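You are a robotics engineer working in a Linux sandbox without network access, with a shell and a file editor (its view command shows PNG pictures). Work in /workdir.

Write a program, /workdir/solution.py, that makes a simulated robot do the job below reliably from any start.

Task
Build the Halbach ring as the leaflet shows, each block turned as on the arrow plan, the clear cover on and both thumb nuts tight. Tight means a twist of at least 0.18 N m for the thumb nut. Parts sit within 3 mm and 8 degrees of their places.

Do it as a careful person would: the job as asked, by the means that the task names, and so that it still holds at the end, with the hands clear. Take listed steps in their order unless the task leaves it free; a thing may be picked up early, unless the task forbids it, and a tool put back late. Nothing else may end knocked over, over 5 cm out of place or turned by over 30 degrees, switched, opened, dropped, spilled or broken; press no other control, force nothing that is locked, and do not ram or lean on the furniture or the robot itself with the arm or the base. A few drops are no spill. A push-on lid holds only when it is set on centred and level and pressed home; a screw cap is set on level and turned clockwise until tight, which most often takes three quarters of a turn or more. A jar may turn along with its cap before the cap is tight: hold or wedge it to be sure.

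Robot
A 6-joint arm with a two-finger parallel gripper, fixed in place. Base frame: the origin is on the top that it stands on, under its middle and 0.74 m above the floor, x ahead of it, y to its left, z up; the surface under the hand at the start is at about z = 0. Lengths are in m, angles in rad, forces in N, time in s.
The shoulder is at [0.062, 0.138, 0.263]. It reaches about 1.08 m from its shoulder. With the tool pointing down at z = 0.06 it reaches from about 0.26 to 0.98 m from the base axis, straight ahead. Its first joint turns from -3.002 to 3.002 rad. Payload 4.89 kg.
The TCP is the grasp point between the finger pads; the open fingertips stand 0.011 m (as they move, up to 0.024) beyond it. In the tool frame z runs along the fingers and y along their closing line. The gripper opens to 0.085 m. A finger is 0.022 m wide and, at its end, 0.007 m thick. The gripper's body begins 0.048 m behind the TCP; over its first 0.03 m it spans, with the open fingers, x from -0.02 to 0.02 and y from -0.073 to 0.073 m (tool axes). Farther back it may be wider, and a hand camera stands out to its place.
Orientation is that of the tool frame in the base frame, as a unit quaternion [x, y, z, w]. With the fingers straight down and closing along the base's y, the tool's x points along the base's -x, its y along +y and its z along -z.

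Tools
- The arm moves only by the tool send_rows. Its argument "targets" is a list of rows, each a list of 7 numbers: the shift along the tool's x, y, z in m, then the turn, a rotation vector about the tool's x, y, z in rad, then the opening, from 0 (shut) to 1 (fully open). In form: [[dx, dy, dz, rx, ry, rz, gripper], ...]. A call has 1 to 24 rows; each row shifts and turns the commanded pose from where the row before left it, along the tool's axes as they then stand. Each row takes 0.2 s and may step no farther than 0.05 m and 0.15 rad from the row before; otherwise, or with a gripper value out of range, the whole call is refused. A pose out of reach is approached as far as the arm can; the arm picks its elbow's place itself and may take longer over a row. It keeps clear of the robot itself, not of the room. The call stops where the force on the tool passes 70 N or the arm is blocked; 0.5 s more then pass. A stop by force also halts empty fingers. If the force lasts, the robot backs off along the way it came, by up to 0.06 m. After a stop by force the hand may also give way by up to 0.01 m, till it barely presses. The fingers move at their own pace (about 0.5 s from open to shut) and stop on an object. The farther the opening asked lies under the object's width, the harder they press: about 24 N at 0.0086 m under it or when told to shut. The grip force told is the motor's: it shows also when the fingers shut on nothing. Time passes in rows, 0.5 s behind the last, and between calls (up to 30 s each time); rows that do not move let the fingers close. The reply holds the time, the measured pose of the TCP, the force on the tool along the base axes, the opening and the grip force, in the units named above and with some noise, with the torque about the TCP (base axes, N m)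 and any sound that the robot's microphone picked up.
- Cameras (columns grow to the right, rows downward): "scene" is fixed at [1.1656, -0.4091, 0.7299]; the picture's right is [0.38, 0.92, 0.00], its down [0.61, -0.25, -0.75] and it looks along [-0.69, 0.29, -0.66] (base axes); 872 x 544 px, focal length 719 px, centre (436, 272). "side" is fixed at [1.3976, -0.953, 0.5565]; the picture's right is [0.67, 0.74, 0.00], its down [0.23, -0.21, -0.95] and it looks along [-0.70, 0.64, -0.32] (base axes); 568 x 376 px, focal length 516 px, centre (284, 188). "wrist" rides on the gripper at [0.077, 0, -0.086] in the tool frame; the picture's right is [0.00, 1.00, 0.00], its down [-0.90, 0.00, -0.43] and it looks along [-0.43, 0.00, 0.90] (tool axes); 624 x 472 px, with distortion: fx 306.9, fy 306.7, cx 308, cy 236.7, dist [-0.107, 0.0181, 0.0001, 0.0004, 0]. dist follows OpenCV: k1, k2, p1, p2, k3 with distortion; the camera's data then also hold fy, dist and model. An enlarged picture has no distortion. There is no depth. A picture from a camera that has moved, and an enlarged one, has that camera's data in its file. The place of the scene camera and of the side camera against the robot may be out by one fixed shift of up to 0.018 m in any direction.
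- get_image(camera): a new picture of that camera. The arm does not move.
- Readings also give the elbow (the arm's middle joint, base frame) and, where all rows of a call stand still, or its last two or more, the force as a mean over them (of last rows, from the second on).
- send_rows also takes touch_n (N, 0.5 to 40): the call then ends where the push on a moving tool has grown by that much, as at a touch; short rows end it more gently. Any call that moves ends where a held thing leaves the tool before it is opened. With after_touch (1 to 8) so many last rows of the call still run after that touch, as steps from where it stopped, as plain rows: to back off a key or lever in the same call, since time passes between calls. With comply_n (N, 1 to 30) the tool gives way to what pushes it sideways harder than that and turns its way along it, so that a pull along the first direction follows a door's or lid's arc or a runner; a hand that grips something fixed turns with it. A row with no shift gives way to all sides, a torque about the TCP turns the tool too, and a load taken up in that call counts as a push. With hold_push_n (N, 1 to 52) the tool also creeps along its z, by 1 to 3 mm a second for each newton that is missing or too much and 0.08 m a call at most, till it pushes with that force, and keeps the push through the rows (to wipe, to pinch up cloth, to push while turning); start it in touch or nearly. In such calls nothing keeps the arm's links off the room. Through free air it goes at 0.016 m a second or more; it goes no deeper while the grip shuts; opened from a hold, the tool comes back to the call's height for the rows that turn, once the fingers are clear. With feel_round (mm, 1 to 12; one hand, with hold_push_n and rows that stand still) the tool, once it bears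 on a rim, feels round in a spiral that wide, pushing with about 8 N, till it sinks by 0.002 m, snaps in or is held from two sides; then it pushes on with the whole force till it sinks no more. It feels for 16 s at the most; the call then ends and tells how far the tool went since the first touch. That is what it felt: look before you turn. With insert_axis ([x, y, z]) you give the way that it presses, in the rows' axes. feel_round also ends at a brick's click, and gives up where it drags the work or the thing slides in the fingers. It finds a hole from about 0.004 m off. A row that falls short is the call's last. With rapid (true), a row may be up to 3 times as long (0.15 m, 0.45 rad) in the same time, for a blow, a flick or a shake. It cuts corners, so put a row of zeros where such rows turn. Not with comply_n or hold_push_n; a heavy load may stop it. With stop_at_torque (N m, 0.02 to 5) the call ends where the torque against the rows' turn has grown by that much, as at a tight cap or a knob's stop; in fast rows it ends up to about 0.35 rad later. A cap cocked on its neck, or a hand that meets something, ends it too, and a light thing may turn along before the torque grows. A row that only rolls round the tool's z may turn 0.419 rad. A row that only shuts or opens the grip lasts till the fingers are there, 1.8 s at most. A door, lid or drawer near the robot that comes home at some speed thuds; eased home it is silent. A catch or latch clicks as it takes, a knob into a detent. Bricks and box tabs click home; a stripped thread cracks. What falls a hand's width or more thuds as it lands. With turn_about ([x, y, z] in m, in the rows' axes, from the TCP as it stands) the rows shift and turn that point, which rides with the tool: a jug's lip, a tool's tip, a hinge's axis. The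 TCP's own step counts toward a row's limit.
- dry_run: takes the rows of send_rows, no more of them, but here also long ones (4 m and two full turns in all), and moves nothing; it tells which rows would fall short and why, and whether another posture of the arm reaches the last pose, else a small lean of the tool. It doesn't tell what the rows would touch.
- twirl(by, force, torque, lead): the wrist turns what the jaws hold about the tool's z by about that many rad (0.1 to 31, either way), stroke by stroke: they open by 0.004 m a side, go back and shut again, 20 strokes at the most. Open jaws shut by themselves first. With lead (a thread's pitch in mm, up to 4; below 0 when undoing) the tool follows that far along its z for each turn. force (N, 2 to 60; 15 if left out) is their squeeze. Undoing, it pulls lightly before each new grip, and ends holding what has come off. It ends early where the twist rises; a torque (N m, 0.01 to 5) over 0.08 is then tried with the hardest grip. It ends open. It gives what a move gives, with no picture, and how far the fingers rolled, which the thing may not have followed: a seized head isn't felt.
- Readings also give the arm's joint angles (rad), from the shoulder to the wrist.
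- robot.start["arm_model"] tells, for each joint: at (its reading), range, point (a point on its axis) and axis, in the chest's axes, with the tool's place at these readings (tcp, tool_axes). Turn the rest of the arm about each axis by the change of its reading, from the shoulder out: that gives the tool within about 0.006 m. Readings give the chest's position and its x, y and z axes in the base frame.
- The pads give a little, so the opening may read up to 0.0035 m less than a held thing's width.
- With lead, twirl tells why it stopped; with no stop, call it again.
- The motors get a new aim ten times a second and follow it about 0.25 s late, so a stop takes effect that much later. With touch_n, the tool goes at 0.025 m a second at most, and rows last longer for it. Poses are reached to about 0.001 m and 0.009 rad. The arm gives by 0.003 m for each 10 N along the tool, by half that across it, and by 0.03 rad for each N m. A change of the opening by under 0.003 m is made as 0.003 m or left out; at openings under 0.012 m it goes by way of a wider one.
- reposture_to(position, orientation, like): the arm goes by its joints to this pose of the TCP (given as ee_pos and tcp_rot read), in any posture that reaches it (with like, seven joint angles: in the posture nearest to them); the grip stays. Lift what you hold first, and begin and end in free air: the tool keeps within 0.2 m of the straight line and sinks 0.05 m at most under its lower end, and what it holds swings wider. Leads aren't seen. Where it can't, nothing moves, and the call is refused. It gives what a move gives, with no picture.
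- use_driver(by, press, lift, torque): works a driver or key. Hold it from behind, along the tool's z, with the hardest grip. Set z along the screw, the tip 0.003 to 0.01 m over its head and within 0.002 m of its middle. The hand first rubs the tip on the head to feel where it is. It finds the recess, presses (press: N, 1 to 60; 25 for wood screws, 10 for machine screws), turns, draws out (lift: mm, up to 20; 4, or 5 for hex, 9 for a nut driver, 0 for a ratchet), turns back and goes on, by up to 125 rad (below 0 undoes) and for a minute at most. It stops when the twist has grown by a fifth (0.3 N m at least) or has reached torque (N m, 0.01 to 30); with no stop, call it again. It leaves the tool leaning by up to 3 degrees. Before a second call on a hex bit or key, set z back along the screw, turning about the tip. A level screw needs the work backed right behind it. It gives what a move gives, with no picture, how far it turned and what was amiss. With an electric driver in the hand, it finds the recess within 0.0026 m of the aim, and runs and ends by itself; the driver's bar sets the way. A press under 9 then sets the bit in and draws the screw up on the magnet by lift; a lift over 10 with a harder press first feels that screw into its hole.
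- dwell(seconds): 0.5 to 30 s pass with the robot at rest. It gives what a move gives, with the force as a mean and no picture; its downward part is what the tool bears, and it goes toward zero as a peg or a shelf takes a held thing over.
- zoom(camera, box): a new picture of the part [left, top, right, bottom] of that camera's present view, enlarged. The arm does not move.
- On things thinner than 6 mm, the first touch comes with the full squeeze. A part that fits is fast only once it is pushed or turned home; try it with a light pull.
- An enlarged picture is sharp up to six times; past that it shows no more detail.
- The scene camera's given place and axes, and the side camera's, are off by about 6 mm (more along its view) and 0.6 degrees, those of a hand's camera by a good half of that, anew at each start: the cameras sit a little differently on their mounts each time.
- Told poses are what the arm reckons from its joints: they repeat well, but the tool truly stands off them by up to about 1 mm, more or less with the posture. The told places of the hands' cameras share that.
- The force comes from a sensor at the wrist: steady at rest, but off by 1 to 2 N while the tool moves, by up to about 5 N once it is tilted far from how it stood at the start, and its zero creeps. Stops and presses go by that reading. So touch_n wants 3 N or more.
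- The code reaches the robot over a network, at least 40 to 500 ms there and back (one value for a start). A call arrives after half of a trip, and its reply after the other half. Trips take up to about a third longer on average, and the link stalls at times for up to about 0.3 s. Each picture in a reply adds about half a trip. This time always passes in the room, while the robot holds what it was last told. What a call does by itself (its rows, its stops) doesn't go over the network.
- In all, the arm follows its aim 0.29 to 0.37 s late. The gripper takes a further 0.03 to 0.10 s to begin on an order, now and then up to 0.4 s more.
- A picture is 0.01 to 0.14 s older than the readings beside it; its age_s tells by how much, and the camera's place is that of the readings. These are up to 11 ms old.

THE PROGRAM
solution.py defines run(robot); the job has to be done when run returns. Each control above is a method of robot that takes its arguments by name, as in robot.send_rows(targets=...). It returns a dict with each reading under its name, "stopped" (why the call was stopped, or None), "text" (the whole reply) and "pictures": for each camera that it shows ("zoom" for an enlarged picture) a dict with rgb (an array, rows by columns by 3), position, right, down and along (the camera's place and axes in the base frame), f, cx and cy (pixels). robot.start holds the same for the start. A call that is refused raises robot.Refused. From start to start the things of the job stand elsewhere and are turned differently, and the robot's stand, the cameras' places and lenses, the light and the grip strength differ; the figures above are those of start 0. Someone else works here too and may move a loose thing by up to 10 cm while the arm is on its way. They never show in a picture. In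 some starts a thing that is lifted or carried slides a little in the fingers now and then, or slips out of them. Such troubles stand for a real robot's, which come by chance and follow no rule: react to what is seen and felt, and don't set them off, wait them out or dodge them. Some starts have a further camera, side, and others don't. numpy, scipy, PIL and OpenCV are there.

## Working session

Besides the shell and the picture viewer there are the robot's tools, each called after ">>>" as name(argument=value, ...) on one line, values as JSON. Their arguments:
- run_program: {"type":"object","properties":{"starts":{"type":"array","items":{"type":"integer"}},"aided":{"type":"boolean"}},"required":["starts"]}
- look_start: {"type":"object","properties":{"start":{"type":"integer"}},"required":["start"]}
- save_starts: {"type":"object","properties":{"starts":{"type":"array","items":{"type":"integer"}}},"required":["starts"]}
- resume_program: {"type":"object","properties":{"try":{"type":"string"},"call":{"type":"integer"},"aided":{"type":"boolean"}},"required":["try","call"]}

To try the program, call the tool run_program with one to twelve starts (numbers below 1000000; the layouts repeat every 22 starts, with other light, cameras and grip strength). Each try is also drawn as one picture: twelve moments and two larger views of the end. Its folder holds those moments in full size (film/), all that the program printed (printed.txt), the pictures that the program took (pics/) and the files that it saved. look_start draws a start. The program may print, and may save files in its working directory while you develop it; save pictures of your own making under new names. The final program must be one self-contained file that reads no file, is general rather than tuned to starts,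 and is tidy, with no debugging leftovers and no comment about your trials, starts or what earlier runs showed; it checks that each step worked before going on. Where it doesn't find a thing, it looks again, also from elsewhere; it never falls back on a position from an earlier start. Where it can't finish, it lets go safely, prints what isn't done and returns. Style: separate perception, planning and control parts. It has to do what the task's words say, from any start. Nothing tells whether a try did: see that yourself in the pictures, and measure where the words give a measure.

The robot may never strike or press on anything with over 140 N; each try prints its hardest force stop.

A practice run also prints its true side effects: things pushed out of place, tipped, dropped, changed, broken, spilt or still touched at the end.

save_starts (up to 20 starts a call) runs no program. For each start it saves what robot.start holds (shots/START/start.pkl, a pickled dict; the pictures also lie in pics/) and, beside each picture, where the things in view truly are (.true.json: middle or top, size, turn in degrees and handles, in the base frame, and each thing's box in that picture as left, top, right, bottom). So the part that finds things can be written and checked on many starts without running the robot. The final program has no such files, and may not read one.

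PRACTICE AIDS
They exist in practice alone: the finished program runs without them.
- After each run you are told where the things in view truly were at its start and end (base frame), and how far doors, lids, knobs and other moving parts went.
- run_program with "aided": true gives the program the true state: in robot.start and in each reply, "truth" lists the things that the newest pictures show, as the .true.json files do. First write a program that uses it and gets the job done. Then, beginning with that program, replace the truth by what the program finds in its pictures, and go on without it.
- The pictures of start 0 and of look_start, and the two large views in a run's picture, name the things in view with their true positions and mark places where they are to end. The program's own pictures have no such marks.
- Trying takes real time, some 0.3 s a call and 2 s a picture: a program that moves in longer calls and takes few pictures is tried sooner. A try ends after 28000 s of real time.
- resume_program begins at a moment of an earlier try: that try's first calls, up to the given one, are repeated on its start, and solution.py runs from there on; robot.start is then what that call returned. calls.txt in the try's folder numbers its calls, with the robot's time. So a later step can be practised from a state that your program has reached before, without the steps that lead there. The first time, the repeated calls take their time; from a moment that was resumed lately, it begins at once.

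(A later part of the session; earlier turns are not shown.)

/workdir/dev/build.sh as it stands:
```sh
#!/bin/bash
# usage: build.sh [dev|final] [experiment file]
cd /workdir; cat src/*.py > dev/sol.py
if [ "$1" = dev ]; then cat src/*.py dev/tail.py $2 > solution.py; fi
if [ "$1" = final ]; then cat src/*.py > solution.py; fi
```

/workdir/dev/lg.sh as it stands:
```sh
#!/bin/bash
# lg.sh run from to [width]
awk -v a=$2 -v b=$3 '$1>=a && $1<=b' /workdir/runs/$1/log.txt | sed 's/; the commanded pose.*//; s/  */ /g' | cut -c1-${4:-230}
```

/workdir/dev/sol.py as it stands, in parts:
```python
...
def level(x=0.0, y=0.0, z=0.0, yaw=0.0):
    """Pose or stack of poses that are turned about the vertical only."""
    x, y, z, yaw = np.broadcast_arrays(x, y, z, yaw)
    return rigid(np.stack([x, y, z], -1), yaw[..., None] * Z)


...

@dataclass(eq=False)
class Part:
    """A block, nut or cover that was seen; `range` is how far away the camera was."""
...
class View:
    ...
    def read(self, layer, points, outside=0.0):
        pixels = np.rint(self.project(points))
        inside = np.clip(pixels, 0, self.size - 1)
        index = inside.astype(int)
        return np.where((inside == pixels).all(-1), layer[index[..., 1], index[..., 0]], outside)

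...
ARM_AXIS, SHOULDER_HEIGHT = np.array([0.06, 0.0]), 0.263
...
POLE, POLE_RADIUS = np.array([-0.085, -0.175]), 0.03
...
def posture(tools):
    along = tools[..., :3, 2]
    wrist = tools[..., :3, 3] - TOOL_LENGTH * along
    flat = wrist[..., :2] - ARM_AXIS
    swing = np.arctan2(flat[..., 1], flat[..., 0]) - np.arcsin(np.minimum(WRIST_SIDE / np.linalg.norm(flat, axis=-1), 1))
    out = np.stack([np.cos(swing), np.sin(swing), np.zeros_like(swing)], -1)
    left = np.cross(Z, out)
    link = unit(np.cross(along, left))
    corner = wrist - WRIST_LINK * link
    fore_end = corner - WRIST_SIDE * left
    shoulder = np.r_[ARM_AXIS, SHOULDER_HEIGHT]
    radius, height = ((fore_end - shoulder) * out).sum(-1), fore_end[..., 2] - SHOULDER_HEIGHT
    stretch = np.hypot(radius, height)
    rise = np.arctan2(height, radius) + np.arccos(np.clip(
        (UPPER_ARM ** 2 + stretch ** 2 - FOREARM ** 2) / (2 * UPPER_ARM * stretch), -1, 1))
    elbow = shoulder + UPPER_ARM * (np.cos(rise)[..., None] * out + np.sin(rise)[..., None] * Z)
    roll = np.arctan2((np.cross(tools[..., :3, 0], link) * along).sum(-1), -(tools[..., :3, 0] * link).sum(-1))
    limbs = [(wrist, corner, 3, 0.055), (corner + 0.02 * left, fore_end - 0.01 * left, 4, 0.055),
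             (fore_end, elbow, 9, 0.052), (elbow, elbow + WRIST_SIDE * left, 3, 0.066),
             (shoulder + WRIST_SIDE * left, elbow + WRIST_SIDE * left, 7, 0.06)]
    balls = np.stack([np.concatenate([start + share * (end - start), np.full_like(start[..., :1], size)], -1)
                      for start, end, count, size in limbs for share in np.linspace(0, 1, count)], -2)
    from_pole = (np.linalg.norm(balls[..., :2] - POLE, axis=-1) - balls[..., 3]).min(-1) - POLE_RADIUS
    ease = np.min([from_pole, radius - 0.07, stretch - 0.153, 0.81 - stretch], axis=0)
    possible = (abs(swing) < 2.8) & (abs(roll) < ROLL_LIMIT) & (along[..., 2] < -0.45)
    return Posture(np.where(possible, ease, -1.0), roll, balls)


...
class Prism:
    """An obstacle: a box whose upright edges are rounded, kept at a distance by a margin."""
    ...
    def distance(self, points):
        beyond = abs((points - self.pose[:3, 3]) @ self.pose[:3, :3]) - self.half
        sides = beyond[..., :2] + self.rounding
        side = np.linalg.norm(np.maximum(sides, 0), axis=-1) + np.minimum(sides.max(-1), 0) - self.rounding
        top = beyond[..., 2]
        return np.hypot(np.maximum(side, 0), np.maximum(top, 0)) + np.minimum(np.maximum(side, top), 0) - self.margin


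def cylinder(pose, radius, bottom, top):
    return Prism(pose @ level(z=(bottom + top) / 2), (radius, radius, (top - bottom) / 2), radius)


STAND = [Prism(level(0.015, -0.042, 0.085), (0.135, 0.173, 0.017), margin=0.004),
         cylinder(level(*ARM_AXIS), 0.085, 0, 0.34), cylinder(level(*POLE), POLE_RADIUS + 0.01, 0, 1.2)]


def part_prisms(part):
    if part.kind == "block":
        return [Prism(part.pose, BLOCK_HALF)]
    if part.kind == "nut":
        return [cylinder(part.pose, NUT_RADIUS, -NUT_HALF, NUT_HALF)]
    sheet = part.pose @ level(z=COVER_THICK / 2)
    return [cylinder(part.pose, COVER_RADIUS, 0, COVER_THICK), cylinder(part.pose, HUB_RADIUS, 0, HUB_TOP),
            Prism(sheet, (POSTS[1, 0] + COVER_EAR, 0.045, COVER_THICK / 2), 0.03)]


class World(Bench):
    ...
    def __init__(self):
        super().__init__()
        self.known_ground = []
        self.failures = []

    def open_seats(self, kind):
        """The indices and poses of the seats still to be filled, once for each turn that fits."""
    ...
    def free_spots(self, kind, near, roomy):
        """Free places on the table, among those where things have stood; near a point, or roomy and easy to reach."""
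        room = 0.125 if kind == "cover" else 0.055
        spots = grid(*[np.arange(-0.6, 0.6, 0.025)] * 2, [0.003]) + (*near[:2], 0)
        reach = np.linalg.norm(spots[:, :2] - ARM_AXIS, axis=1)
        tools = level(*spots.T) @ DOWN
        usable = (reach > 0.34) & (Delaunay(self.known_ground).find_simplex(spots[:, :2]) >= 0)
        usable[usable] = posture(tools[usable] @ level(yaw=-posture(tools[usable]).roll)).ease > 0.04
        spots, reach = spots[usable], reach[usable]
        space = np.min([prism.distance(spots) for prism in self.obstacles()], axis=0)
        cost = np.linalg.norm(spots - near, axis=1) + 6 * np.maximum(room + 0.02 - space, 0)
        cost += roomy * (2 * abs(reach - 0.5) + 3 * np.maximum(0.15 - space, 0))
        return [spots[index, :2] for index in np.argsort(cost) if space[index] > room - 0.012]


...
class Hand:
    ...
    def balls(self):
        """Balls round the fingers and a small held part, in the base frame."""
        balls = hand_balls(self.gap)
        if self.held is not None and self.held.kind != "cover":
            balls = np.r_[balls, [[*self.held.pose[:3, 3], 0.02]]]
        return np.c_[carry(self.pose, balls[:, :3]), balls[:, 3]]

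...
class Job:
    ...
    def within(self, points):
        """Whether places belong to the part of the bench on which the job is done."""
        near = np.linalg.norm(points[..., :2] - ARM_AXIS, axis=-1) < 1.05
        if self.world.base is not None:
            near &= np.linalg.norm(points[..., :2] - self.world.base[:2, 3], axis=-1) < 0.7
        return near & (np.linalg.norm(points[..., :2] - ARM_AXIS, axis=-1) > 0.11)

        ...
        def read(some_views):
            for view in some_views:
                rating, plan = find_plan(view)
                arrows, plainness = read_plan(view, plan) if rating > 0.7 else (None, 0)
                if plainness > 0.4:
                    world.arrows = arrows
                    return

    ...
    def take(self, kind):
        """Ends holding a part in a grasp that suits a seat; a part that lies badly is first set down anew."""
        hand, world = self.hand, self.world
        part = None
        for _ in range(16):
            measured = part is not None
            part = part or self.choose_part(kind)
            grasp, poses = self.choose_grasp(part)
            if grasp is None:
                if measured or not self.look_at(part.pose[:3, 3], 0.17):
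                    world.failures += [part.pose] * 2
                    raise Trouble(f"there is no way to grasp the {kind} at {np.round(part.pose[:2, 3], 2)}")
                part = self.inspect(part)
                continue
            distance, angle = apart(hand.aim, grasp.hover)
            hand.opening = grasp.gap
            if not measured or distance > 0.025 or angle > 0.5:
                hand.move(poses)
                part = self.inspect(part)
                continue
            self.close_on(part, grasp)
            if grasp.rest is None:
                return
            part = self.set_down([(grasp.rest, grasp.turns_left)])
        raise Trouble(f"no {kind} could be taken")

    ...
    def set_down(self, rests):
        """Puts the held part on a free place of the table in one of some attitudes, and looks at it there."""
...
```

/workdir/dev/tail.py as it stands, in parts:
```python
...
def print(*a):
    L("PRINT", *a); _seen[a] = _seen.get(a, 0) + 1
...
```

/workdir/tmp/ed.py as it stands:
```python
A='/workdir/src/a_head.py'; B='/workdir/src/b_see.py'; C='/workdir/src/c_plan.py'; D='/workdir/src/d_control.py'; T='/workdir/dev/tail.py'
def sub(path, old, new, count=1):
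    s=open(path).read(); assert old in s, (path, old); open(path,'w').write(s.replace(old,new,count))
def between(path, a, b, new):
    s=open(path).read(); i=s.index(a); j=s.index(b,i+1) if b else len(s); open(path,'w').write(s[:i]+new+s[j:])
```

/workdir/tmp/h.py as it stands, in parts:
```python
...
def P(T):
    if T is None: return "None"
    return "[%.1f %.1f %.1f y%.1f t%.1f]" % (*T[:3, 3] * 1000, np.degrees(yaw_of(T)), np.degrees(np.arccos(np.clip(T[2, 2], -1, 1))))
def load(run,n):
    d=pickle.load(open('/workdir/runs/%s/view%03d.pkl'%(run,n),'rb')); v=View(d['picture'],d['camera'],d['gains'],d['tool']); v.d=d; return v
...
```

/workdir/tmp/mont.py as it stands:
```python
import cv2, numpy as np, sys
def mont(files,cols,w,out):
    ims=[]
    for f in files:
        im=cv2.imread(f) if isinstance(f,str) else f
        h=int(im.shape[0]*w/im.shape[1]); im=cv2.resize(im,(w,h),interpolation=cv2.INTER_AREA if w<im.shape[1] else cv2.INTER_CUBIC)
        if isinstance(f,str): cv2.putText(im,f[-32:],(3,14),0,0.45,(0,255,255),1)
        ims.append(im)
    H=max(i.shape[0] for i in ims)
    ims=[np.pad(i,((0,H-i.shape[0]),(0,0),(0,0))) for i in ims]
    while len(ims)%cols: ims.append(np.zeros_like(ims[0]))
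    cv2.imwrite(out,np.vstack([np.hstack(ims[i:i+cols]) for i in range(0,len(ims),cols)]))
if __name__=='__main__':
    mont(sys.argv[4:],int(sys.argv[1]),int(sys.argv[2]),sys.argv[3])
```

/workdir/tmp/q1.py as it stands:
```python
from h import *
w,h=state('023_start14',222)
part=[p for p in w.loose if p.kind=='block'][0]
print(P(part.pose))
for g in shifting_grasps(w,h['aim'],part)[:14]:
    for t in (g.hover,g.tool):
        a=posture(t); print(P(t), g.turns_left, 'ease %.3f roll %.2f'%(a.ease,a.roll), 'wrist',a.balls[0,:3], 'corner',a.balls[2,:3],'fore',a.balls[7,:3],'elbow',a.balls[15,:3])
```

>>> run_program(starts=[14], aided=true)

```text
start 14: the program ran to its end; ended at 94 s after 333 calls; force stops 0; side effects: none; picture: runs/024_start14/film.png
truly, at the start (base frame, m): ring base middle [0.497, -0.334, 0.029], turned 1.0 degrees; arrow block middle [0.682, -0.316, 0.016], turned 119.0 degrees; arrow block middle [0.666, -0.242, 0.016], turned -143.0 degrees; arrow block middle [0.792, -0.058, 0.016], turned 98.0 degrees; arrow block middle [0.468, -0.165, 0.016], turned -177.0 degrees; arrow block middle [0.91, -0.16, 0.016], turned -75.0 degrees; arrow block middle [0.772, -0.274, 0.016], turned 176.0 degrees; arrow block middle [0.34, -0.243, 0.016], turned -62.0 degrees; arrow block middle [0.82, -0.299, 0.016], turned 89.0 degrees; clear cover middle [0.224, -0.228, 0.014], turned -94.0 degrees; thumb nut middle [0.065, -0.299, 0.008], turned 125.0 degrees; thumb nut middle [0.446, -0.117, 0.008], turned -148.0 degrees
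truly, at the end (base frame, m): ring base middle [0.497, -0.334, 0.029], turned 1.0 degrees; arrow block middle [0.682, -0.316, 0.016], turned 119.0 degrees; arrow block middle [0.666, -0.242, 0.016], turned -143.0 degrees; arrow block middle [0.792, -0.058, 0.016], turned 98.0 degrees; arrow block middle [0.468, -0.165, 0.016], turned -177.0 degrees; arrow block middle [0.91, -0.16, 0.016], turned -75.0 degrees; arrow block middle [0.772, -0.274, 0.016], turned 176.0 degrees; arrow block middle [0.34, -0.243, 0.016], turned -62.0 degrees; arrow block middle [0.82, -0.299, 0.016], turned 89.0 degrees; clear cover middle [0.224, -0.228, 0.014], turned -94.0 degrees; thumb nut middle [0.065, -0.299, 0.008], turned 125.0 degrees; thumb nut middle [0.446, -0.117, 0.008], turned -148.0 degrees

JUDGE blocks ok 0/8 worst [392.9 178. ] cover [292.9] nuts [(342.7, 0.008), (219.1, 0.008)]
```

```bash
cd /workdir/tmp; cat > q2.py <<'E'
from h import *
import re
out=pickle.load(open('../runs/024_start14/dry.pkl','rb'))
rows=[]
for poses,text in out:
    m=re.search(r'\(row (\d+): ([^;]*); short by ([\d.]+) m and ([\d.]+)',text)
    k=int(m.group(1))-1 if m else len(poses)
    a=posture(poses)
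    d=(STAND[0].distance(a.balls[:,:16,:3])+0.004-a.balls[:,:16,3])
    if m:
        rows.append((1,a.ease[k],d[k].min(),d[k].argmin(),float(m.group(3)),m.group(2),P(poses[k]),a.balls[k,0,:3],a.balls[k,7,:3],len(poses)-k,len(poses)))
    else: rows.append((0,a.ease[6:].min(),d[6:].min(),0,0,'','',0,0,0,0))
ok=[r for r in rows if not r[0]]; bad=[r for r in rows if r[0]]
print(len(ok),len(bad))
print('ok stand',np.sort([r[2] for r in ok])[:30]); print('ok ease',np.sort([r[1] for r in ok])[:30])
for r in sorted(bad,key=lambda r:-min(r[1],r[2]))[:50]: print('ease %.3f stand %.3f ball %d short %.3f %s'%r[1:6],*r[6:])
E
python q2.py
```

```text
312 18
ok stand [-0.003  0.015  0.02   0.02   0.023  0.024  0.025  0.026  0.03   0.036  0.036  0.037  0.039  0.04   0.04   0.042  0.047  0.048  0.05   0.053  0.054  0.054  0.056  0.056  0.057  0.057  0.058  0.058
  0.059  0.06 ]
ok ease [-0.004 -0.     0.     0.001  0.002  0.002  0.003  0.003  0.004  0.004  0.005  0.005  0.005  0.005  0.006  0.006  0.006  0.006  0.006  0.006  0.008  0.008  0.009  0.009  0.009  0.009  0.009  0.009
  0.009  0.01 ]
ease 0.041 stand 0.142 ball 5 short 0.009 the arm would meet the robot's body [201.7 -261.6 49.9 y44.4 t174.6] [ 0.212 -0.281  0.291] [ 0.072 -0.191  0.299] 2 17
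ease 0.033 stand 0.138 ball 5 short 0.006 the arm would meet the robot's body [190.9 -262.7 49.8 y27.3 t173.6] [ 0.216 -0.271  0.29 ] [ 0.075 -0.183  0.295] 2 17
ease 0.141 stand 0.016 ball 6 short 0.007 the arm would meet the robot's body [417.2 -394.0 25.0 y-117.7 t140.4] [ 0.299 -0.295  0.212] [ 0.146 -0.26   0.154] 1 15
ease 0.015 stand 0.118 ball 6 short 0.040 the arm would meet the robot's body [154.8 -260.3 85.3 y171.4 t143.5] [ 0.284 -0.197  0.28 ] [ 0.123 -0.155  0.275] 4 17
ease 0.020 stand 0.014 ball 5 short 0.039 the arm would meet the robot's body [159.9 -377.8 108.7 y165.0 t125.7] [ 0.219 -0.19   0.25 ] [ 0.078 -0.145  0.171] 5 16
ease 0.027 stand 0.012 ball 6 short 0.027 the arm would meet the robot's body [69.0 455.4 107.3 y-87.0 t124.4] [0.078 0.256 0.244] [0.149 0.125 0.168] 5 17
ease 0.093 stand 0.009 ball 6 short 0.008 the arm would meet the robot's body [177.2 -380.4 57.2 y104.6 t130.1] [ 0.301 -0.242  0.213] [ 0.144 -0.21   0.166] 3 16
ease 0.043 stand 0.005 ball 2 short 0.006 the arm would meet the robot's body [-239.1 362.3 60.1 y172.9 t134.5] [-0.153  0.213  0.23 ] [-0.004  0.188  0.159] 3 16
ease 0.003 stand 0.002 ball 6 short 0.016 the arm would meet the robot's body [-235.3 282.4 68.6 y-120.9 t125.6] [-0.272  0.089  0.209] [-0.123  0.143  0.156] 4 16
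ease 0.038 stand 0.000 ball 4 short 0.019 the arm would meet the robot's body [299.9 -406.2 42.5 y98.2 t134.3] [ 0.174 -0.287  0.212] [ 0.046 -0.194  0.157] 2 16
ease 0.035 stand -0.002 ball 4 short 0.013 the arm would meet the robot's body [-9.4 310.8 39.8 y-54.3 t126.3] [-0.169  0.199  0.183] [-0.008  0.162  0.155] 2 17
ease -0.003 stand 0.402 ball 6 short 0.006 the arm would meet the robot's body [-8.6 -596.1 250.0 y14.4 t180.0] [-0.009 -0.596  0.492] [-0.102 -0.457  0.492] 10 15
ease 0.117 stand -0.003 ball 6 short 0.006 the arm would meet the robot's body [203.0 -345.9 25.0 y161.2 t125.2] [ 0.354 -0.218  0.164] [ 0.188 -0.206  0.144] 1 17
ease 0.014 stand -0.006 ball 5 short 0.023 the arm would meet the robot's body [-81.0 291.1 39.9 y-73.5 t126.5] [-0.205  0.141  0.184] [-0.041  0.142  0.151] 2 17
ease 0.004 stand -0.009 ball 5 short 0.025 the arm would meet the robot's body [-200.6 293.2 68.7 y174.0 t125.6] [-0.235  0.1    0.21 ] [-0.085  0.141  0.148] 4 16
ease -0.012 stand 0.399 ball 6 short 0.030 the arm would meet the robot's body [-32.6 -592.8 250.0 y-47.6 t180.0] [-0.033 -0.593  0.492] [-0.12  -0.45   0.492] 9 14
ease 0.152 stand -0.015 ball 6 short 0.025 the arm would meet the robot's body [227.8 -400.2 25.0 y139.1 t125.0] [ 0.349 -0.244  0.164] [ 0.19  -0.233  0.115] 1 16
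ease 0.114 stand -0.027 ball 6 short 0.039 the arm would meet the robot's body [368.6 -384.8 68.8 y136.6 t125.7] [ 0.312 -0.197  0.21 ] [ 0.166 -0.205  0.129] 4 16
```

```bash
cd /workdir; dev/lg.sh 023_start2 300 520 200 | grep -v "send_rows\|zoom\|base fit\|track_base" | awk '/dry/{n++; if(n%9>0) next} {print}' | head -90
```

```text
300 386 59 map n(114,-659) c(208,-781) b(-2,-368) n(84,-516) c(-224,-99) b(180,-126) b(237,-222)
300 386 59 > fit block
301 386 60 choose_grasp block[236.7 -222.1 16.0 y118.6 t0.0] -> (grasp[236.7 -222.3 29.9 y118.6 t169.7]SHIFT[0.0 0.0 16.0 y0.0 t0.0] n9)
303 392 61 map n(114,-659) c(208,-781) b(-2,-368) n(84,-516) c(-224,-99) b(179,-126) b(238,-223,z10,t90)
304 392 62 measure_loose block[238.1 -222.6 10.0 y120.0 t90.0] [236.7 -222.1 16.0 y118.6 t0.0] -> (block[237.5 -222.2 10.0 y118.4 t90.0] 0.8929)
305 392 63 choose_grasp block[237.5 -222.2 10.0 y118.4 t90.0] -> (grasp[240.8 -220.4 27.8 y-150.6 t159.4]SHIFT[0.0 0.0 10.0 y0.0 t90.0] n16)
307 399 63 map n(114,-659) c(208,-781) b(-2,-368) n(84,-516) c(-224,-99) b(179,-126) b(237,-221,z10,t90)
308 399 64 measure_loose block[237.4 -221.5 10.0 y118.6 t90.0] [237.5 -222.2 10.0 y118.4 t90.0] -> (block[237.6 -221.8 10.1 y19.9 t90.0] 0.8571)
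309 399 64 choose_grasp block[237.6 -221.8 10.1 y19.9 t90.0] -> (grasp[241.0 -219.9 27.8 y-150.7 t159.4]SHIFT[0.0 0.0 10.0 y0.0 t90.0] n5)
312 407 65 > set_down (([0.0 0.0 10.0 y0.0 t90.0] 1))
315 412 67 measure_held block[-2.7 0.0 17.9 y-180.0 t90.0] -> ([-2.4 1.0 17.5 y-179.8 t90.0] 0.7143)
322 418 68 map n(114,-659) c(208,-781) b(-2,-368) n(84,-516) c(-224,-99) b(179,-126) b(287,-272,z10,t90)
323 418 68 measure_loose block[287.3 -272.0 10.0 y75.0 t90.0] [287.7 -271.9 10.0 y78.2 t90.0] -> (block[287.5 -271.8 10.0 y-1.8 t90.0] 0.75)
323 418 68 set_down -> block[287.5 -271.8 10.0 y-1.8 t90.0]
332 418 69 dry would fall short: row 11 (row 11: the arm would meet the robot's body; short by 0.033 m and 0.0 rad; no clear posture reaches the last pose from here;
333 418 69 choose_grasp block[287.5 -271.8 10.0 y-1.8 t90.0] -> (grasp[287.5 -271.8 29.2 y165.0 t180.0]SHIFT[0.0 0.0 10.0 y0.0 t90.0] n5)
335 426 70 map n(114,-659) c(208,-781) b(-2,-368) n(84,-516) c(-224,-99) b(179,-126) b(288,-271,z10,t90)
336 426 70 measure_loose block[288.4 -270.7 10.0 y75.0 t90.0] [287.5 -271.8 10.0 y-1.8 t90.0] -> (block[287.5 -272.9 10.0 y-171.2 t90.0] 0.8036)
345 426 71 dry would fall short: row 16 (row 16: the arm would meet the robot's body; short by 0.005 m and 0.0 rad; another posture of the arm reaches the last pose)
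346 426 71 choose_grasp block[287.5 -272.9 10.0 y-171.2 t90.0] -> (grasp[287.5 -272.9 29.2 y165.1 t180.0]SHIFT[0.0 0.0 10.0 y0.0 t90.0] ([287.5 -272.9 105.0 y165.1 t180.0]))
349 436 71 > set_down (([0.0 0.0 10.0 y0.0 t90.0] 1))
352 438 73 measure_held block[0.0 -0.0 19.2 y0.0 t90.0] -> ([0.2 0.9 19.0 y-42.2 t89.8] 0.8036)
359 445 73 map n(114,-659) c(208,-781) b(-2,-368) n(84,-516) c(-224,-99) b(179,-126) b(288,-273,z10,t90)
360 445 73 measure_loose block[287.6 -273.3 10.0 y75.0 t90.0] [287.5 -273.0 10.0 y75.0 t90.0] -> (block[287.2 -273.8 10.0 y139.3 t90.0] 0.8393)
360 445 73 set_down -> block[287.2 -273.8 10.0 y139.3 t90.0]
369 445 75 dry would fall short: row 16 (row 16: the arm would meet the robot's body; short by 0.005 m and 0.0 rad; another posture of the arm reaches the last pose)
370 445 75 choose_grasp block[287.2 -273.8 10.0 y139.3 t90.0] -> (grasp[287.2 -273.8 29.2 y165.0 t180.0]SHIFT[0.0 0.0 10.0 y0.0 t90.0] ([287.2 -273.8 105.0 y165.0 t180.0]))
373 455 75 > set_down (([0.0 0.0 10.0 y0.0 t90.0] 1))
376 458 76 measure_held block[-0.0 0.0 19.2 y0.0 t90.0] -> ([0.2 0.9 18.7 y-22.0 t89.9] 0.8036)
383 464 77 map n(114,-659) c(208,-781) b(-2,-368) n(84,-516) c(-224,-99) b(179,-126) b(288,-273,z10,t90)
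384 464 77 measure_loose block[287.8 -272.9 10.0 y75.0 t90.0] [287.2 -273.9 10.0 y75.0 t90.0] -> (block[287.2 -275.0 10.0 y98.6 t90.0] 0.8214)
384 464 77 set_down -> block[287.2 -275.0 10.0 y98.6 t90.0]
393 464 78 dry would fall short: row 18 (row 18: the arm would meet the robot's body; short by 0.034 m and 0.0 rad; no clear posture reaches the last pose from here;
394 464 78 choose_grasp block[287.2 -275.0 10.0 y98.6 t90.0] -> (grasp[287.2 -275.0 29.2 y165.0 t180.0]SHIFT[0.0 0.0 10.0 y0.0 t90.0] ([287.0 -275.1 105.0 y164.9 t179.7] [287.0 -275.1 105.0 y164.9 t17
397 475 78 > set_down (([0.0 0.0 10.0 y0.0 t90.0] 1))
400 478 79 measure_held block[-0.0 -0.0 19.2 y-0.0 t90.0] -> ([0.0 0.9 19.0 y-133.0 t89.9] 0.8214)
407 484 80 map n(114,-659) c(208,-781) b(-2,-368) n(84,-516) c(-224,-99) b(179,-126) b(287,-274,z10,t90)
408 484 80 measure_loose block[287.2 -273.9 10.0 y75.0 t90.0] [287.2 -275.0 10.0 y75.0 t90.0] -> (block[286.3 -275.9 10.0 y120.9 t90.0] 0.7857)
408 484 80 set_down -> block[286.3 -275.9 10.0 y120.9 t90.0]
417 484 81 dry would fall short: row 16 (row 16: the arm would meet the robot's body; short by 0.035 m and 0.0 rad; no clear posture reaches the last pose from here;
418 484 81 choose_grasp block[286.3 -275.9 10.0 y120.9 t90.0] -> (grasp[286.3 -275.9 29.2 y165.0 t180.0]SHIFT[0.0 0.0 10.0 y0.0 t90.0] ([286.3 -275.9 105.0 y165.0 t180.0]))
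421 494 81 > set_down (([0.0 0.0 10.0 y0.0 t90.0] 1))
424 497 82 measure_held block[0.0 0.0 19.2 y0.0 t90.0] -> ([-0.1 -0.3 27.1 y1.4 t90.2] 0.6429)
431 503 83 map n(114,-659) c(208,-781) b(-2,-368) n(84,-516) c(-224,-99) b(179,-126) b(287,-274,z10,t90)
432 503 83 measure_loose block[287.2 -274.4 10.0 y75.0 t90.0] [286.3 -275.9 10.0 y75.0 t90.0] -> (block[287.1 -275.8 10.0 y166.6 t90.0] 0.8036)
432 503 83 set_down -> block[287.1 -275.8 10.0 y166.6 t90.0]
441 503 85 dry would fall short: row 18 (row 18: the arm would meet the robot's body; short by 0.007 m and 0.0 rad; another posture of the arm reaches the last pose)
442 503 85 choose_grasp block[287.1 -275.8 10.0 y166.6 t90.0] -> (grasp[287.1 -275.8 29.2 y165.4 t180.0]SHIFT[0.0 0.0 10.0 y0.0 t90.0] ([276.8 -273.1 109.4 y165.5 t174.2] [287.1 -275.8 105.0 y165.4 t1
445 514 85 > set_down (([0.0 0.0 10.0 y0.0 t90.0] 1))
448 517 86 measure_held block[0.0 -0.0 19.2 y0.0 t90.0] -> ([-0.1 0.9 18.9 y-11.7 t90.0] 0.8393)
455 523 86 map n(114,-659) c(208,-781) b(-2,-368) n(84,-516) c(-224,-99) b(179,-126) b(287,-276,z10,t90)
456 523 86 measure_loose block[286.8 -276.2 10.0 y75.0 t90.0] [287.1 -275.7 10.0 y75.0 t90.0] -> (block[286.5 -276.7 10.0 y-167.6 t90.0] 0.875)
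456 523 86 set_down -> block[286.5 -276.7 10.0 y-167.6 t90.0]
465 523 88 dry would fall short: row 20 (row 20: the arm would meet the robot's body; short by 0.005 m and 0.0 rad; another posture of the arm reaches the last pose)
466 523 88 choose_grasp block[286.5 -276.7 10.0 y-167.6 t90.0] -> (grasp[286.5 -276.7 29.2 y165.3 t180.0]SHIFT[0.0 0.0 10.0 y0.0 t90.0] ([286.5 -276.7 105.0 y165.3 t180.0]))
469 534 88 > set_down (([0.0 0.0 10.0 y0.0 t90.0] 1))
472 536 89 measure_held block[0.0 -0.0 19.2 y-0.0 t90.0] -> ([-0.3 0.9 18.8 y-162.4 t89.9] 0.8393)
479 543 89 map n(114,-659) c(208,-781) b(-2,-368) n(84,-516) c(-224,-99) b(179,-126) b(286,-276,z10,t90)
480 543 89 measure_loose block[286.2 -275.9 10.0 y75.0 t90.0] [286.4 -276.8 10.0 y75.0 t90.0] -> (block[285.9 -277.8 10.0 y-163.7 t90.0] 0.8393)
480 543 89 set_down -> block[285.9 -277.8 10.0 y-163.7 t90.0]
489 543 90 dry would fall short: row 18 (row 18: the arm would meet the robot's body; short by 0.035 m and 0.0 rad; no clear posture reaches the last pose from here;
490 543 90 choose_grasp block[285.9 -277.8 10.0 y-163.7 t90.0] -> (grasp[285.9 -277.8 29.2 y164.8 t180.0]SHIFT[0.0 0.0 10.0 y0.0 t90.0] ([286.3 -277.8 105.0 y164.7 t179.7] [286.3 -277.8 105.0 y164.7 t
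493 553 90 > set_down (([0.0 0.0 10.0 y0.0 t90.0] 1))
496 556 92 measure_held block[0.0 0.0 19.2 y0.0 t90.0] -> ([0.1 0.9 19.2 y-42.2 t89.9] 0.8214)
503 562 92 map n(114,-659) c(208,-781) b(-2,-368) n(84,-516) c(-224,-99) b(179,-126) b(286,-276,z10,t90)
504 562 92 measure_loose block[285.7 -276.5 10.0 y-105.0 t90.0] [285.9 -277.8 10.0 y75.0 t90.0] -> (block[285.3 -278.4 10.0 y-175.6 t90.0] 0.8036)
504 562 92 set_down -> block[285.3 -278.4 10.0 y-175.6 t90.0]
513 562 94 dry would fall short: row 12 (row 12: the arm would meet the robot's body; short by 0.007 m and 0.0 rad; another posture of the arm reaches the last pose)
514 562 94 choose_grasp block[285.3 -278.4 10.0 y-175.6 t90.0] -> (grasp[285.3 -278.4 29.2 y165.2 t180.0]SHIFT[0.0 0.0 10.0 y0.0 t90.0] ([285.3 -278.4 105.0 y165.2 t180.0]))
517 572 94 > set_down (([0.0 0.0 10.0 y0.0 t90.0] 1))
520 574 94 measure_held block[0.0 -0.0 19.2 y-0.0 t90.0] -> ([0.1 0.9 18.8 y-152.4 t89.9] 0.8214)
```

```bash
cd /workdir/tmp; cp -r ../src src_024; cat > e9.py <<'E'
from ed import *
s=open(C).read()
i=s.index('@dataclass\nclass Prism:'); j=s.index('def part_prisms')
block=s[i:j]; s=s[:i]+s[j:]
k=s.index('@dataclass\nclass Posture:')
s=s[:k]+block+s[k:]
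open(C,'w').write(s)
sub(C,'''STAND = [Prism(level(0.015, -0.042, 0.085), (0.135, 0.173, 0.017), margin=0.004),
         cylinder(level(*ARM_AXIS), 0.085, 0, 0.34), cylinder(level(*POLE), POLE_RADIUS + 0.01, 0, 1.2)]''',
'''STAND_PLATE = Prism(level(0.015, -0.042, 0.085), (0.135, 0.173, 0.017), margin=0.004)
STAND = [STAND_PLATE, cylinder(level(*ARM_AXIS), 0.085, 0, 0.34), cylinder(level(*POLE), POLE_RADIUS + 0.01, 0, 1.2)]''')
sub(C,'''    ease = np.min([from_pole, radius''','''    from_plate = (STAND_PLATE.distance(balls[..., :3]) - balls[..., 3]).min(-1) - 0.015
    ease = np.min([from_pole, from_plate, radius''')
sub(C,'''        self.failures = []
''','''        self.failures = []
        self.dead_ends = []
''')
sub(C,'''        cost += roomy * (2 * abs(reach - 0.5) + 3 * np.maximum(0.15 - space, 0))
''','''        cost += roomy * (2 * abs(reach - 0.55) + 3 * np.maximum(0.15 - space, 0))
        for pose in self.dead_ends:
            cost += 3 * np.maximum(0.15 - np.linalg.norm(spots[:, :2] - pose[:2, 3], axis=1), 0)
''')
sub(D,'''        part = None
        for _ in range(16):''','''        part, turns_left = None, np.inf
        for _ in range(16):''')
sub(D,'''            part = self.set_down([(grasp.rest, grasp.turns_left)])
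''','''            if grasp.turns_left >= turns_left:
                world.dead_ends.append(part.pose)
            turns_left = grasp.turns_left
            part = self.set_down([(grasp.rest, turns_left)])
''')
sub(D,'''axis=-1) > 0.11)''','''axis=-1) > 0.18)''')
E
python e9.py; cd ..; dev/build.sh dev dev/x_drop.py; cd tmp; python q1.py | head -8 | cut -c1-80
```

```text
[313.2 -375.0 10.1 y-3.4 t90.0]
[313.2 -375.0 104.2 y-3.4 t180.0] 1 ease 0.086 roll 1.92 wrist [ 0.313 -0.375  0
[313.2 -375.0 29.2 y-3.4 t180.0] 1 ease 0.086 roll 1.92 wrist [ 0.313 -0.375  0.
[330.5 -376.0 99.6 y-3.4 t169.7] 1 ease 0.085 roll 2.05 wrist [ 0.374 -0.379  0.
[317.1 -375.2 25.9 y-3.4 t169.7] 1 ease 0.086 roll 2.03 wrist [ 0.36  -0.378  0.
[295.8 -373.9 99.6 y-3.4 t169.7] 1 ease 0.080 roll 1.79 wrist [ 0.253 -0.371  0.
[309.2 -374.7 25.9 y-3.4 t169.7] 1 ease 0.087 roll 1.82 wrist [ 0.266 -0.372  0.
[313.2 -375.0 104.2 y176.6 t180.0] 1 ease 0.086 roll -1.22 wrist [ 0.313 -0.375 
```

>>> run_program(starts=[2,14,17,18,19,1,7], aided=true)

```text
start 2: the program ran to its end; ended at 1462 s after 905 calls; force stops 0; side effects: none; picture: runs/025_start2/film.png
truly, at the start (base frame, m): ring base middle [0.27, -0.504, 0.029], turned -90.0 degrees; arrow block middle [-0.001, -0.368, 0.016], turned -86.0 degrees; arrow block middle [0.18, -0.126, 0.016], turned 51.0 degrees; arrow block middle [0.232, -0.263, 0.016], turned 136.0 degrees; arrow block middle [0.346, -0.311, 0.016], turned -17.0 degrees; arrow block middle [0.076, -0.468, 0.016], turned 164.0 degrees; arrow block middle [0.366, -0.247, 0.016], turned 61.0 degrees; arrow block middle [0.081, -0.29, 0.016], turned 76.0 degrees; arrow block middle [0.233, -0.191, 0.016], turned 170.0 degrees; clear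 cover middle [0.209, -0.779, 0.014], turned 3.0 degrees; thumb nut middle [0.114, -0.658, 0.008], turned 124.0 degrees; thumb nut middle [0.084, -0.516, 0.008], turned -86.0 degrees; arrow plan middle [0.504, -0.232, 0.133], turned -90.0 degrees
truly, at the end (base frame, m): ring base middle [0.27, -0.504, 0.029], turned -90.0 degrees; arrow block middle [0.224, -0.504, 0.03], turned -90.0 degrees; arrow block middle [0.18, -0.126, 0.016], turned 51.0 degrees; arrow block middle [0.24, -0.544, 0.03], turned 0.0 degrees; arrow block middle [0.32, -0.465, 0.03], turned 0.0 degrees; arrow block middle [0.24, -0.464, 0.03], turned -180.0 degrees; arrow block middle [0.28, -0.449, 0.03], turned 90.0 degrees; arrow block middle [0.32, -0.544, 0.03], turned -180.0 degrees; arrow block middle [0.336, -0.505, 0.03], turned -90.0 degrees; clear cover middle [0.209, -0.779, 0.014], turned 3.0 degrees; thumb nut middle [0.114, -0.658, 0.008], turned 124.0 degrees; thumb nut middle [0.084, -0.516, 0.008], turned -86.0 degrees
3x the block slipped out of the fingers. | 13x no loose block was found. | 1x Giving up: no loose block was found. | 1x The hand could not be withdrawn: too many calls. | 1x Not done: 1 block(s), 1 cover(s), 2 nut(s) still to be fitted.
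JUDGE blocks ok 7/8 worst [337.5  39. ] cover [287.7] nuts [(183.7, 0.008), (218.5, 0.008)]

start 14: the program ran to its end; ended at 645 s after 437 calls; force stops 0; side effects: none; picture: runs/025_start14/film.png
truly, at the start (base frame, m): ring base middle [0.497, -0.334, 0.029], turned 1.0 degrees; arrow block middle [0.682, -0.316, 0.016], turned 119.0 degrees; arrow block middle [0.666, -0.242, 0.016], turned -143.0 degrees; arrow block middle [0.792, -0.058, 0.016], turned 98.0 degrees; arrow block middle [0.468, -0.165, 0.016], turned -177.0 degrees; arrow block middle [0.91, -0.16, 0.016], turned -75.0 degrees; arrow block middle [0.772, -0.274, 0.016], turned 176.0 degrees; arrow block middle [0.34, -0.243, 0.016], turned -62.0 degrees; arrow block middle [0.82, -0.299, 0.016], turned 89.0 degrees; clear cover middle [0.224, -0.228, 0.014], turned -94.0 degrees; thumb nut middle [0.065, -0.299, 0.008], turned 125.0 degrees; thumb nut middle [0.446, -0.117, 0.008], turned -148.0 degrees
truly, at the end (base frame, m): ring base middle [0.497, -0.334, 0.029], turned 1.0 degrees; arrow block middle [0.456, -0.286, 0.03], turned 91.0 degrees; arrow block middle [0.536, -0.284, 0.03], turned -88.0 degrees; arrow block middle [0.496, -0.268, 0.03], turned 1.0 degrees; arrow block middle [0.552, -0.323, 0.03], turned -178.0 degrees; arrow block middle [0.441, -0.326, 0.03], turned -179.0 degrees; arrow block middle [0.537, -0.363, 0.03], turned 91.0 degrees; arrow block middle [0.458, -0.364, 0.03], turned -89.0 degrees; arrow block middle [0.498, -0.38, 0.03], turned 1.0 degrees; clear cover middle [0.497, -0.324, 0.06], turned 1.0 degrees; thumb nut middle [0.403, -0.326, 0.059], turned -126.0 degrees; thumb nut middle [0.591, -0.322, 0.059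], turned -149.0 degrees; leaflet middle [0.269, -0.57, 0.133], turned 179.0 degrees; arrow plan middle [0.677, -0.561, 0.133], turned -179.0 degrees
3x the block slipped out of the fingers. | 1x the nut slipped out of the fingers. | 1x The ring is built and both nuts are tight.
JUDGE blocks ok 8/8 worst [1.1 1. ] cover [0.2] nuts [(0.4, 0.059), (0.4, 0.059)]

start 17: the program ran to its end; ended at 637 s after 476 calls; force stops 0; side effects: none; picture: runs/025_start17/film.png
truly, at the start (base frame, m): ring base middle [0.485, -0.281, 0.029], turned -175.0 degrees; arrow block middle [0.511, -0.095, 0.016], turned 5.0 degrees; arrow block middle [0.363, -0.133, 0.016], turned -62.0 degrees; arrow block middle [0.764, -0.287, 0.016], turned -43.0 degrees; arrow block middle [0.734, -0.225, 0.016], turned -40.0 degrees; arrow block middle [0.665, -0.366, 0.016], turned 155.0 degrees; arrow block middle [0.69, -0.209, 0.016], turned 1.0 degrees; arrow block middle [0.608, -0.104, 0.016], turned -10.0 degrees; arrow block middle [0.705, -0.108, 0.016], turned 1.0 degrees; clear cover middle [0.237, -0.253, 0.014], turned -84.0 degrees; thumb nut middle [0.238, -0.407, 0.008], turned 118.0 degrees; thumb nut middle [0.017, -0.325, 0.008], turned 54.0 degrees; leaflet middle [0.237, -0.55, 0.133], turned -177.0 degrees
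truly, at the end (base frame, m): ring base middle [0.485, -0.281, 0.029], turned -175.0 degrees; arrow block middle [0.542, -0.286, 0.03], turned 5.0 degrees; arrow block middle [0.443, -0.255, 0.03], turned -85.0 degrees; arrow block middle [0.481, -0.235, 0.03], turned -174.0 degrees; arrow block middle [0.43, -0.296, 0.03], turned 5.0 degrees; arrow block middle [0.491, -0.346, 0.03], turned -175.0 degrees; arrow block middle [0.521, -0.248, 0.03], turned 95.0 degrees; arrow block middle [0.528, -0.326, 0.03], turned -85.0 degrees; arrow block middle [0.45, -0.333, 0.03], turned 95.0 degrees; clear cover middle [0.486, -0.291, 0.06], turned 5.0 degrees; thumb nut middle [0.392, -0.299, 0.059], turned 148.0 degrees; thumb nut middle [0.579, -0.282, 0.059], turned 109.0 degrees; arrow plan middle [0.758, -0.526, 0.133], turned 176.0 degrees
2x the block slipped out of the fingers. | 2x the nut slipped out of the fingers. | 1x The ring is built and both nuts are tight.
JUDGE blocks ok 8/8 worst [1.2 1. ] cover [0.1] nuts [(0.3, 0.059), (0.9, 0.059)]

start 18: the program ran to its end; ended at 845 s after 483 calls; force stops 0; side effects: none; picture: runs/025_start18/film.png
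truly, at the start (base frame, m): ring base middle [0.426, -0.318, 0.029], turned -86.0 degrees; arrow block middle [0.708, -0.172, 0.016], turned 15.0 degrees; arrow block middle [0.864, -0.319, 0.016], turned -160.0 degrees; arrow block middle [0.62, -0.236, 0.016], turned -111.0 degrees; arrow block middle [0.678, -0.104, 0.016], turned -81.0 degrees; arrow block middle [0.795, -0.41, 0.016], turned 52.0 degrees; arrow block middle [0.693, -0.358, 0.016], turned 67.0 degrees; arrow block middle [0.658, -0.297, 0.016], turned -39.0 degrees; arrow block middle [0.59, -0.304, 0.016], turned -116.0 degrees; clear cover middle [0.194, -0.338, 0.014], turned -92.0 degrees; thumb nut middle [0.082, -0.25, 0.008], turned 16.0 degrees; thumb nut middle [0.356, -0.081, 0.008], turned -78.0 degrees; leaflet middle [0.264, -0.571, 0.133], turned -178.0 degrees; arrow plan middle [0.663, -0.553, 0.133], turned 179.0 degrees
truly, at the end (base frame, m): ring base middle [0.424, -0.318, 0.029], turned -86.0 degrees; arrow block middle [0.398, -0.359, 0.03], turned 4.0 degrees; arrow block middle [0.476, -0.354, 0.03], turned -177.0 degrees; arrow block middle [0.393, -0.28, 0.03], turned -177.0 degrees; arrow block middle [0.379, -0.32, 0.03], turned -86.0 degrees; arrow block middle [0.431, -0.261, 0.03], turned 93.0 degrees; arrow block middle [0.438, -0.373, 0.03], turned 94.0 degrees; arrow block middle [0.472, -0.275, 0.03], turned 3.0 degrees; arrow block middle [0.49, -0.313, 0.03], turned -86.0 degrees; clear cover middle [0.435, -0.317, 0.06], turned -86.0 degrees; thumb nut middle [0.44, -0.411, 0.059], turned -167.0 degrees; thumb nut middle [0.429, -0.223, 0.059], turned -40.0 degrees; leaflet middle [0.264, -0.571, 0.133], turned -178.0 degrees; arrow plan middle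 [0.663, -0.553, 0.133], turned 179.0 degrees
2x the block slipped out of the fingers. | 1x the cover slipped out of the fingers. | 3x the nut slipped out of the fingers. | 1x The ring is built and both nuts are tight.
JUDGE blocks ok 8/8 worst [1.5 1. ] cover [1.1] nuts [(0.5, 0.059), (1.7, 0.059)]

start 19: the program ran to its end; ended at 1662 s after 907 calls; force stops 0; side effects: none; picture: runs/025_start19/film.png
truly, at the start (base frame, m): ring base middle [0.445, 0.057, 0.029], turned -135.0 degrees; arrow block middle [0.671, 0.127, 0.016], turned -79.0 degrees; arrow block middle [0.426, 0.248, 0.016], turned -76.0 degrees; arrow block middle [0.693, 0.249, 0.016], turned 119.0 degrees; arrow block middle [0.59, 0.005, 0.016], turned 76.0 degrees; arrow block middle [0.493, 0.366, 0.016], turned -88.0 degrees; arrow block middle [0.591, 0.335, 0.016], turned -84.0 degrees; arrow block middle [0.554, -0.068, 0.016], turned -131.0 degrees; arrow block middle [0.598, 0.175, 0.016], turned 54.0 degrees; clear cover middle [0.289, -0.176, 0.014], turned -38.0 degrees; thumb nut middle [0.299, 0.16, 0.008], turned 170.0 degrees; thumb nut middle [0.251, 0.085, 0.008], turned 125.0 degrees; leaflet middle [0.519, -0.281, 0.133], turned -136.0 degrees; arrow plan middle [0.822, 0.057, 0.133], turned -138.0 degrees
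truly, at the end (base frame, m): ring base middle [0.445, 0.057, 0.029], turned -135.0 degrees; arrow block middle [0.413, 0.09, 0.03], turned -135.0 degrees; arrow block middle [0.427, 0.142, 0.031], turned -125.0 degrees; arrow block middle [0.453, 0.105, 0.03], turned 135.0 degrees; arrow block middle [0.413, 0.01, 0.03], turned 45.0 degrees; arrow block middle [0.509, 0.049, 0.03], turned -45.0 degrees; arrow block middle [0.396, 0.05, 0.03], turned -45.0 degrees; arrow block middle [0.492, 0.01, 0.03], turned -135.0 degrees; arrow block middle [0.492, 0.089, 0.03], turned 45.0 degrees; clear cover middle [0.289, -0.176, 0.014], turned -38.0 degrees; thumb nut middle [0.299, 0.16, 0.008], turned 170.0 degrees; thumb nut middle [0.251, 0.085, 0.008], turned 125.0 degrees
1x the fingers closed to 0.008 m, which is not the block's width. | 1x the block slipped out of the fingers. | 1x there is no way to grasp the block at [0.43 0.15]. | 9x there is no way to grasp the block at [0.43 0.14]. | 3x there is no way to grasp the block at [-0.17 -0.18]. | 1x Giving up: too many calls. | 1x The hand could not be withdrawn: too many calls. | 1x Not done: 1 block(s), 1 cover(s), 2 nut(s) still to be fitted.
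JUDGE blocks ok 7/8 worst [ 43.9 100. ] cover [282.4] nuts [(203.1, 0.008), (176.2, 0.008)]

start 1: the program ran to its end; ended at 605 s after 486 calls; force stops 0; side effects: none; picture: runs/025_start1/film.png
truly, at the start (base frame, m): ring base middle [0.202, 0.403, 0.029], turned 77.0 degrees; arrow block middle [0.345, 0.641, 0.016], turned 85.0 degrees; arrow block middle [0.252, 0.719, 0.016], turned 19.0 degrees; arrow block middle [0.201, 0.605, 0.016], turned -77.0 degrees; arrow block middle [0.367, 0.346, 0.016], turned 108.0 degrees; arrow block middle [0.316, 0.563, 0.016], turned -174.0 degrees; arrow block middle [0.272, 0.617, 0.016], turned -9.0 degrees; arrow block middle [-0.008, 0.527, 0.016], turned 101.0 degrees; arrow block middle [0.429, 0.36, 0.016], turned 6.0 degrees; clear cover middle [0.343, 0.094, 0.014], turned 81.0 degrees; thumb nut middle [0.223, 0.131, 0.008], turned -171.0 degrees; thumb nut middle [0.209, -0.109, 0.008], turned 143.0 degrees
truly, at the end (base frame, m): ring base middle [0.202, 0.403, 0.029], turned 77.0 degrees; arrow block middle [0.247, 0.392, 0.03], turned 77.0 degrees; arrow block middle [0.18, 0.351, 0.03], turned -103.0 degrees; arrow block middle [0.206, 0.46, 0.03], turned -103.0 degrees; arrow block middle [0.24, 0.435, 0.03], turned 167.0 degrees; arrow block middle [0.145, 0.376, 0.03], turned 167.0 degrees; arrow block middle [0.138, 0.418, 0.03], turned 77.0 degrees; arrow block middle [0.163, 0.453, 0.03], turned -13.0 degrees; arrow block middle [0.221, 0.358, 0.03], turned -13.0 degrees; clear cover middle [0.193, 0.406, 0.06], turned 77.0 degrees; thumb nut middle [0.171, 0.314, 0.059], turned 17.0 degrees; thumb nut middle [0.214, 0.497, 0.059], turned -109.0 degrees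; arrow plan middle [0.535, 0.587, 0.133], turned -80.0 degrees
1x the fingers closed to 0.008 m, which is not the block's width. | 1x the block has slid too far in the fingers. | 1x the block slipped out of the fingers. | 1x the cover slipped out of the fingers. | 1x the nut slipped out of the fingers. | 1x The ring is built and both nuts are tight.
JUDGE blocks ok 8/8 worst [1.2 0. ] cover [1.1] nuts [(0.4, 0.059), (0.6, 0.059)]

start 7: the program ran to its end; ended at 615 s after 444 calls; force stops 0; side effects: none; picture: runs/025_start7/film.png
truly, at the start (base frame, m): ring base middle [0.488, -0.204, 0.029], turned -174.0 degrees; arrow block middle [0.751, -0.162, 0.016], turned -25.0 degrees; arrow block middle [0.899, -0.068, 0.016], turned -20.0 degrees; arrow block middle [0.734, -0.241, 0.016], turned 132.0 degrees; arrow block middle [0.732, -0.011, 0.016], turned 117.0 degrees; arrow block middle [0.665, -0.33, 0.016], turned 82.0 degrees; arrow block middle [0.69, -0.282, 0.016], turned -53.0 degrees; arrow block middle [0.803, -0.087, 0.016], turned -166.0 degrees; arrow block middle [0.644, -0.22, 0.016], turned 102.0 degrees; clear cover middle [0.27, -0.255, 0.014], turned -90.0 degrees; thumb nut middle [0.134, -0.231, 0.008], turned 25.0 degrees; thumb nut middle [0.103, -0.302, 0.008], turned 172.0 degrees
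truly, at the end (base frame, m): ring base middle [0.487, -0.204, 0.029], turned -174.0 degrees; arrow block middle [0.445, -0.178, 0.03], turned -84.0 degrees; arrow block middle [0.544, -0.207, 0.03], turned 6.0 degrees; arrow block middle [0.483, -0.158, 0.03], turned -174.0 degrees; arrow block middle [0.494, -0.269, 0.03], turned -174.0 degrees; arrow block middle [0.524, -0.17, 0.03], turned 96.0 degrees; arrow block middle [0.532, -0.249, 0.03], turned -84.0 degrees; arrow block middle [0.433, -0.219, 0.03], turned 6.0 degrees; arrow block middle [0.453, -0.256, 0.03], turned 96.0 degrees; clear cover middle [0.488, -0.214, 0.06], turned 6.0 degrees; thumb nut middle [0.395, -0.223, 0.059], turned 132.0 degrees; thumb nut middle [0.582, -0.204, 0.059], turned 4.0 degrees; arrow plan middle [0.759, -0.501, 0.133], turned 173.0 degrees; leaflet middle [0.301, -0.504, 0.133], turned 177.0 degrees
3x the block slipped out of the fingers. | 1x the cover slipped out of the fingers. | 2x the nut slipped out of the fingers. | 1x The ring is built and both nuts are tight.
JUDGE blocks ok 8/8 worst [1.5 0. ] cover [0.1] nuts [(0.9, 0.059), (0.5, 0.059)]
```

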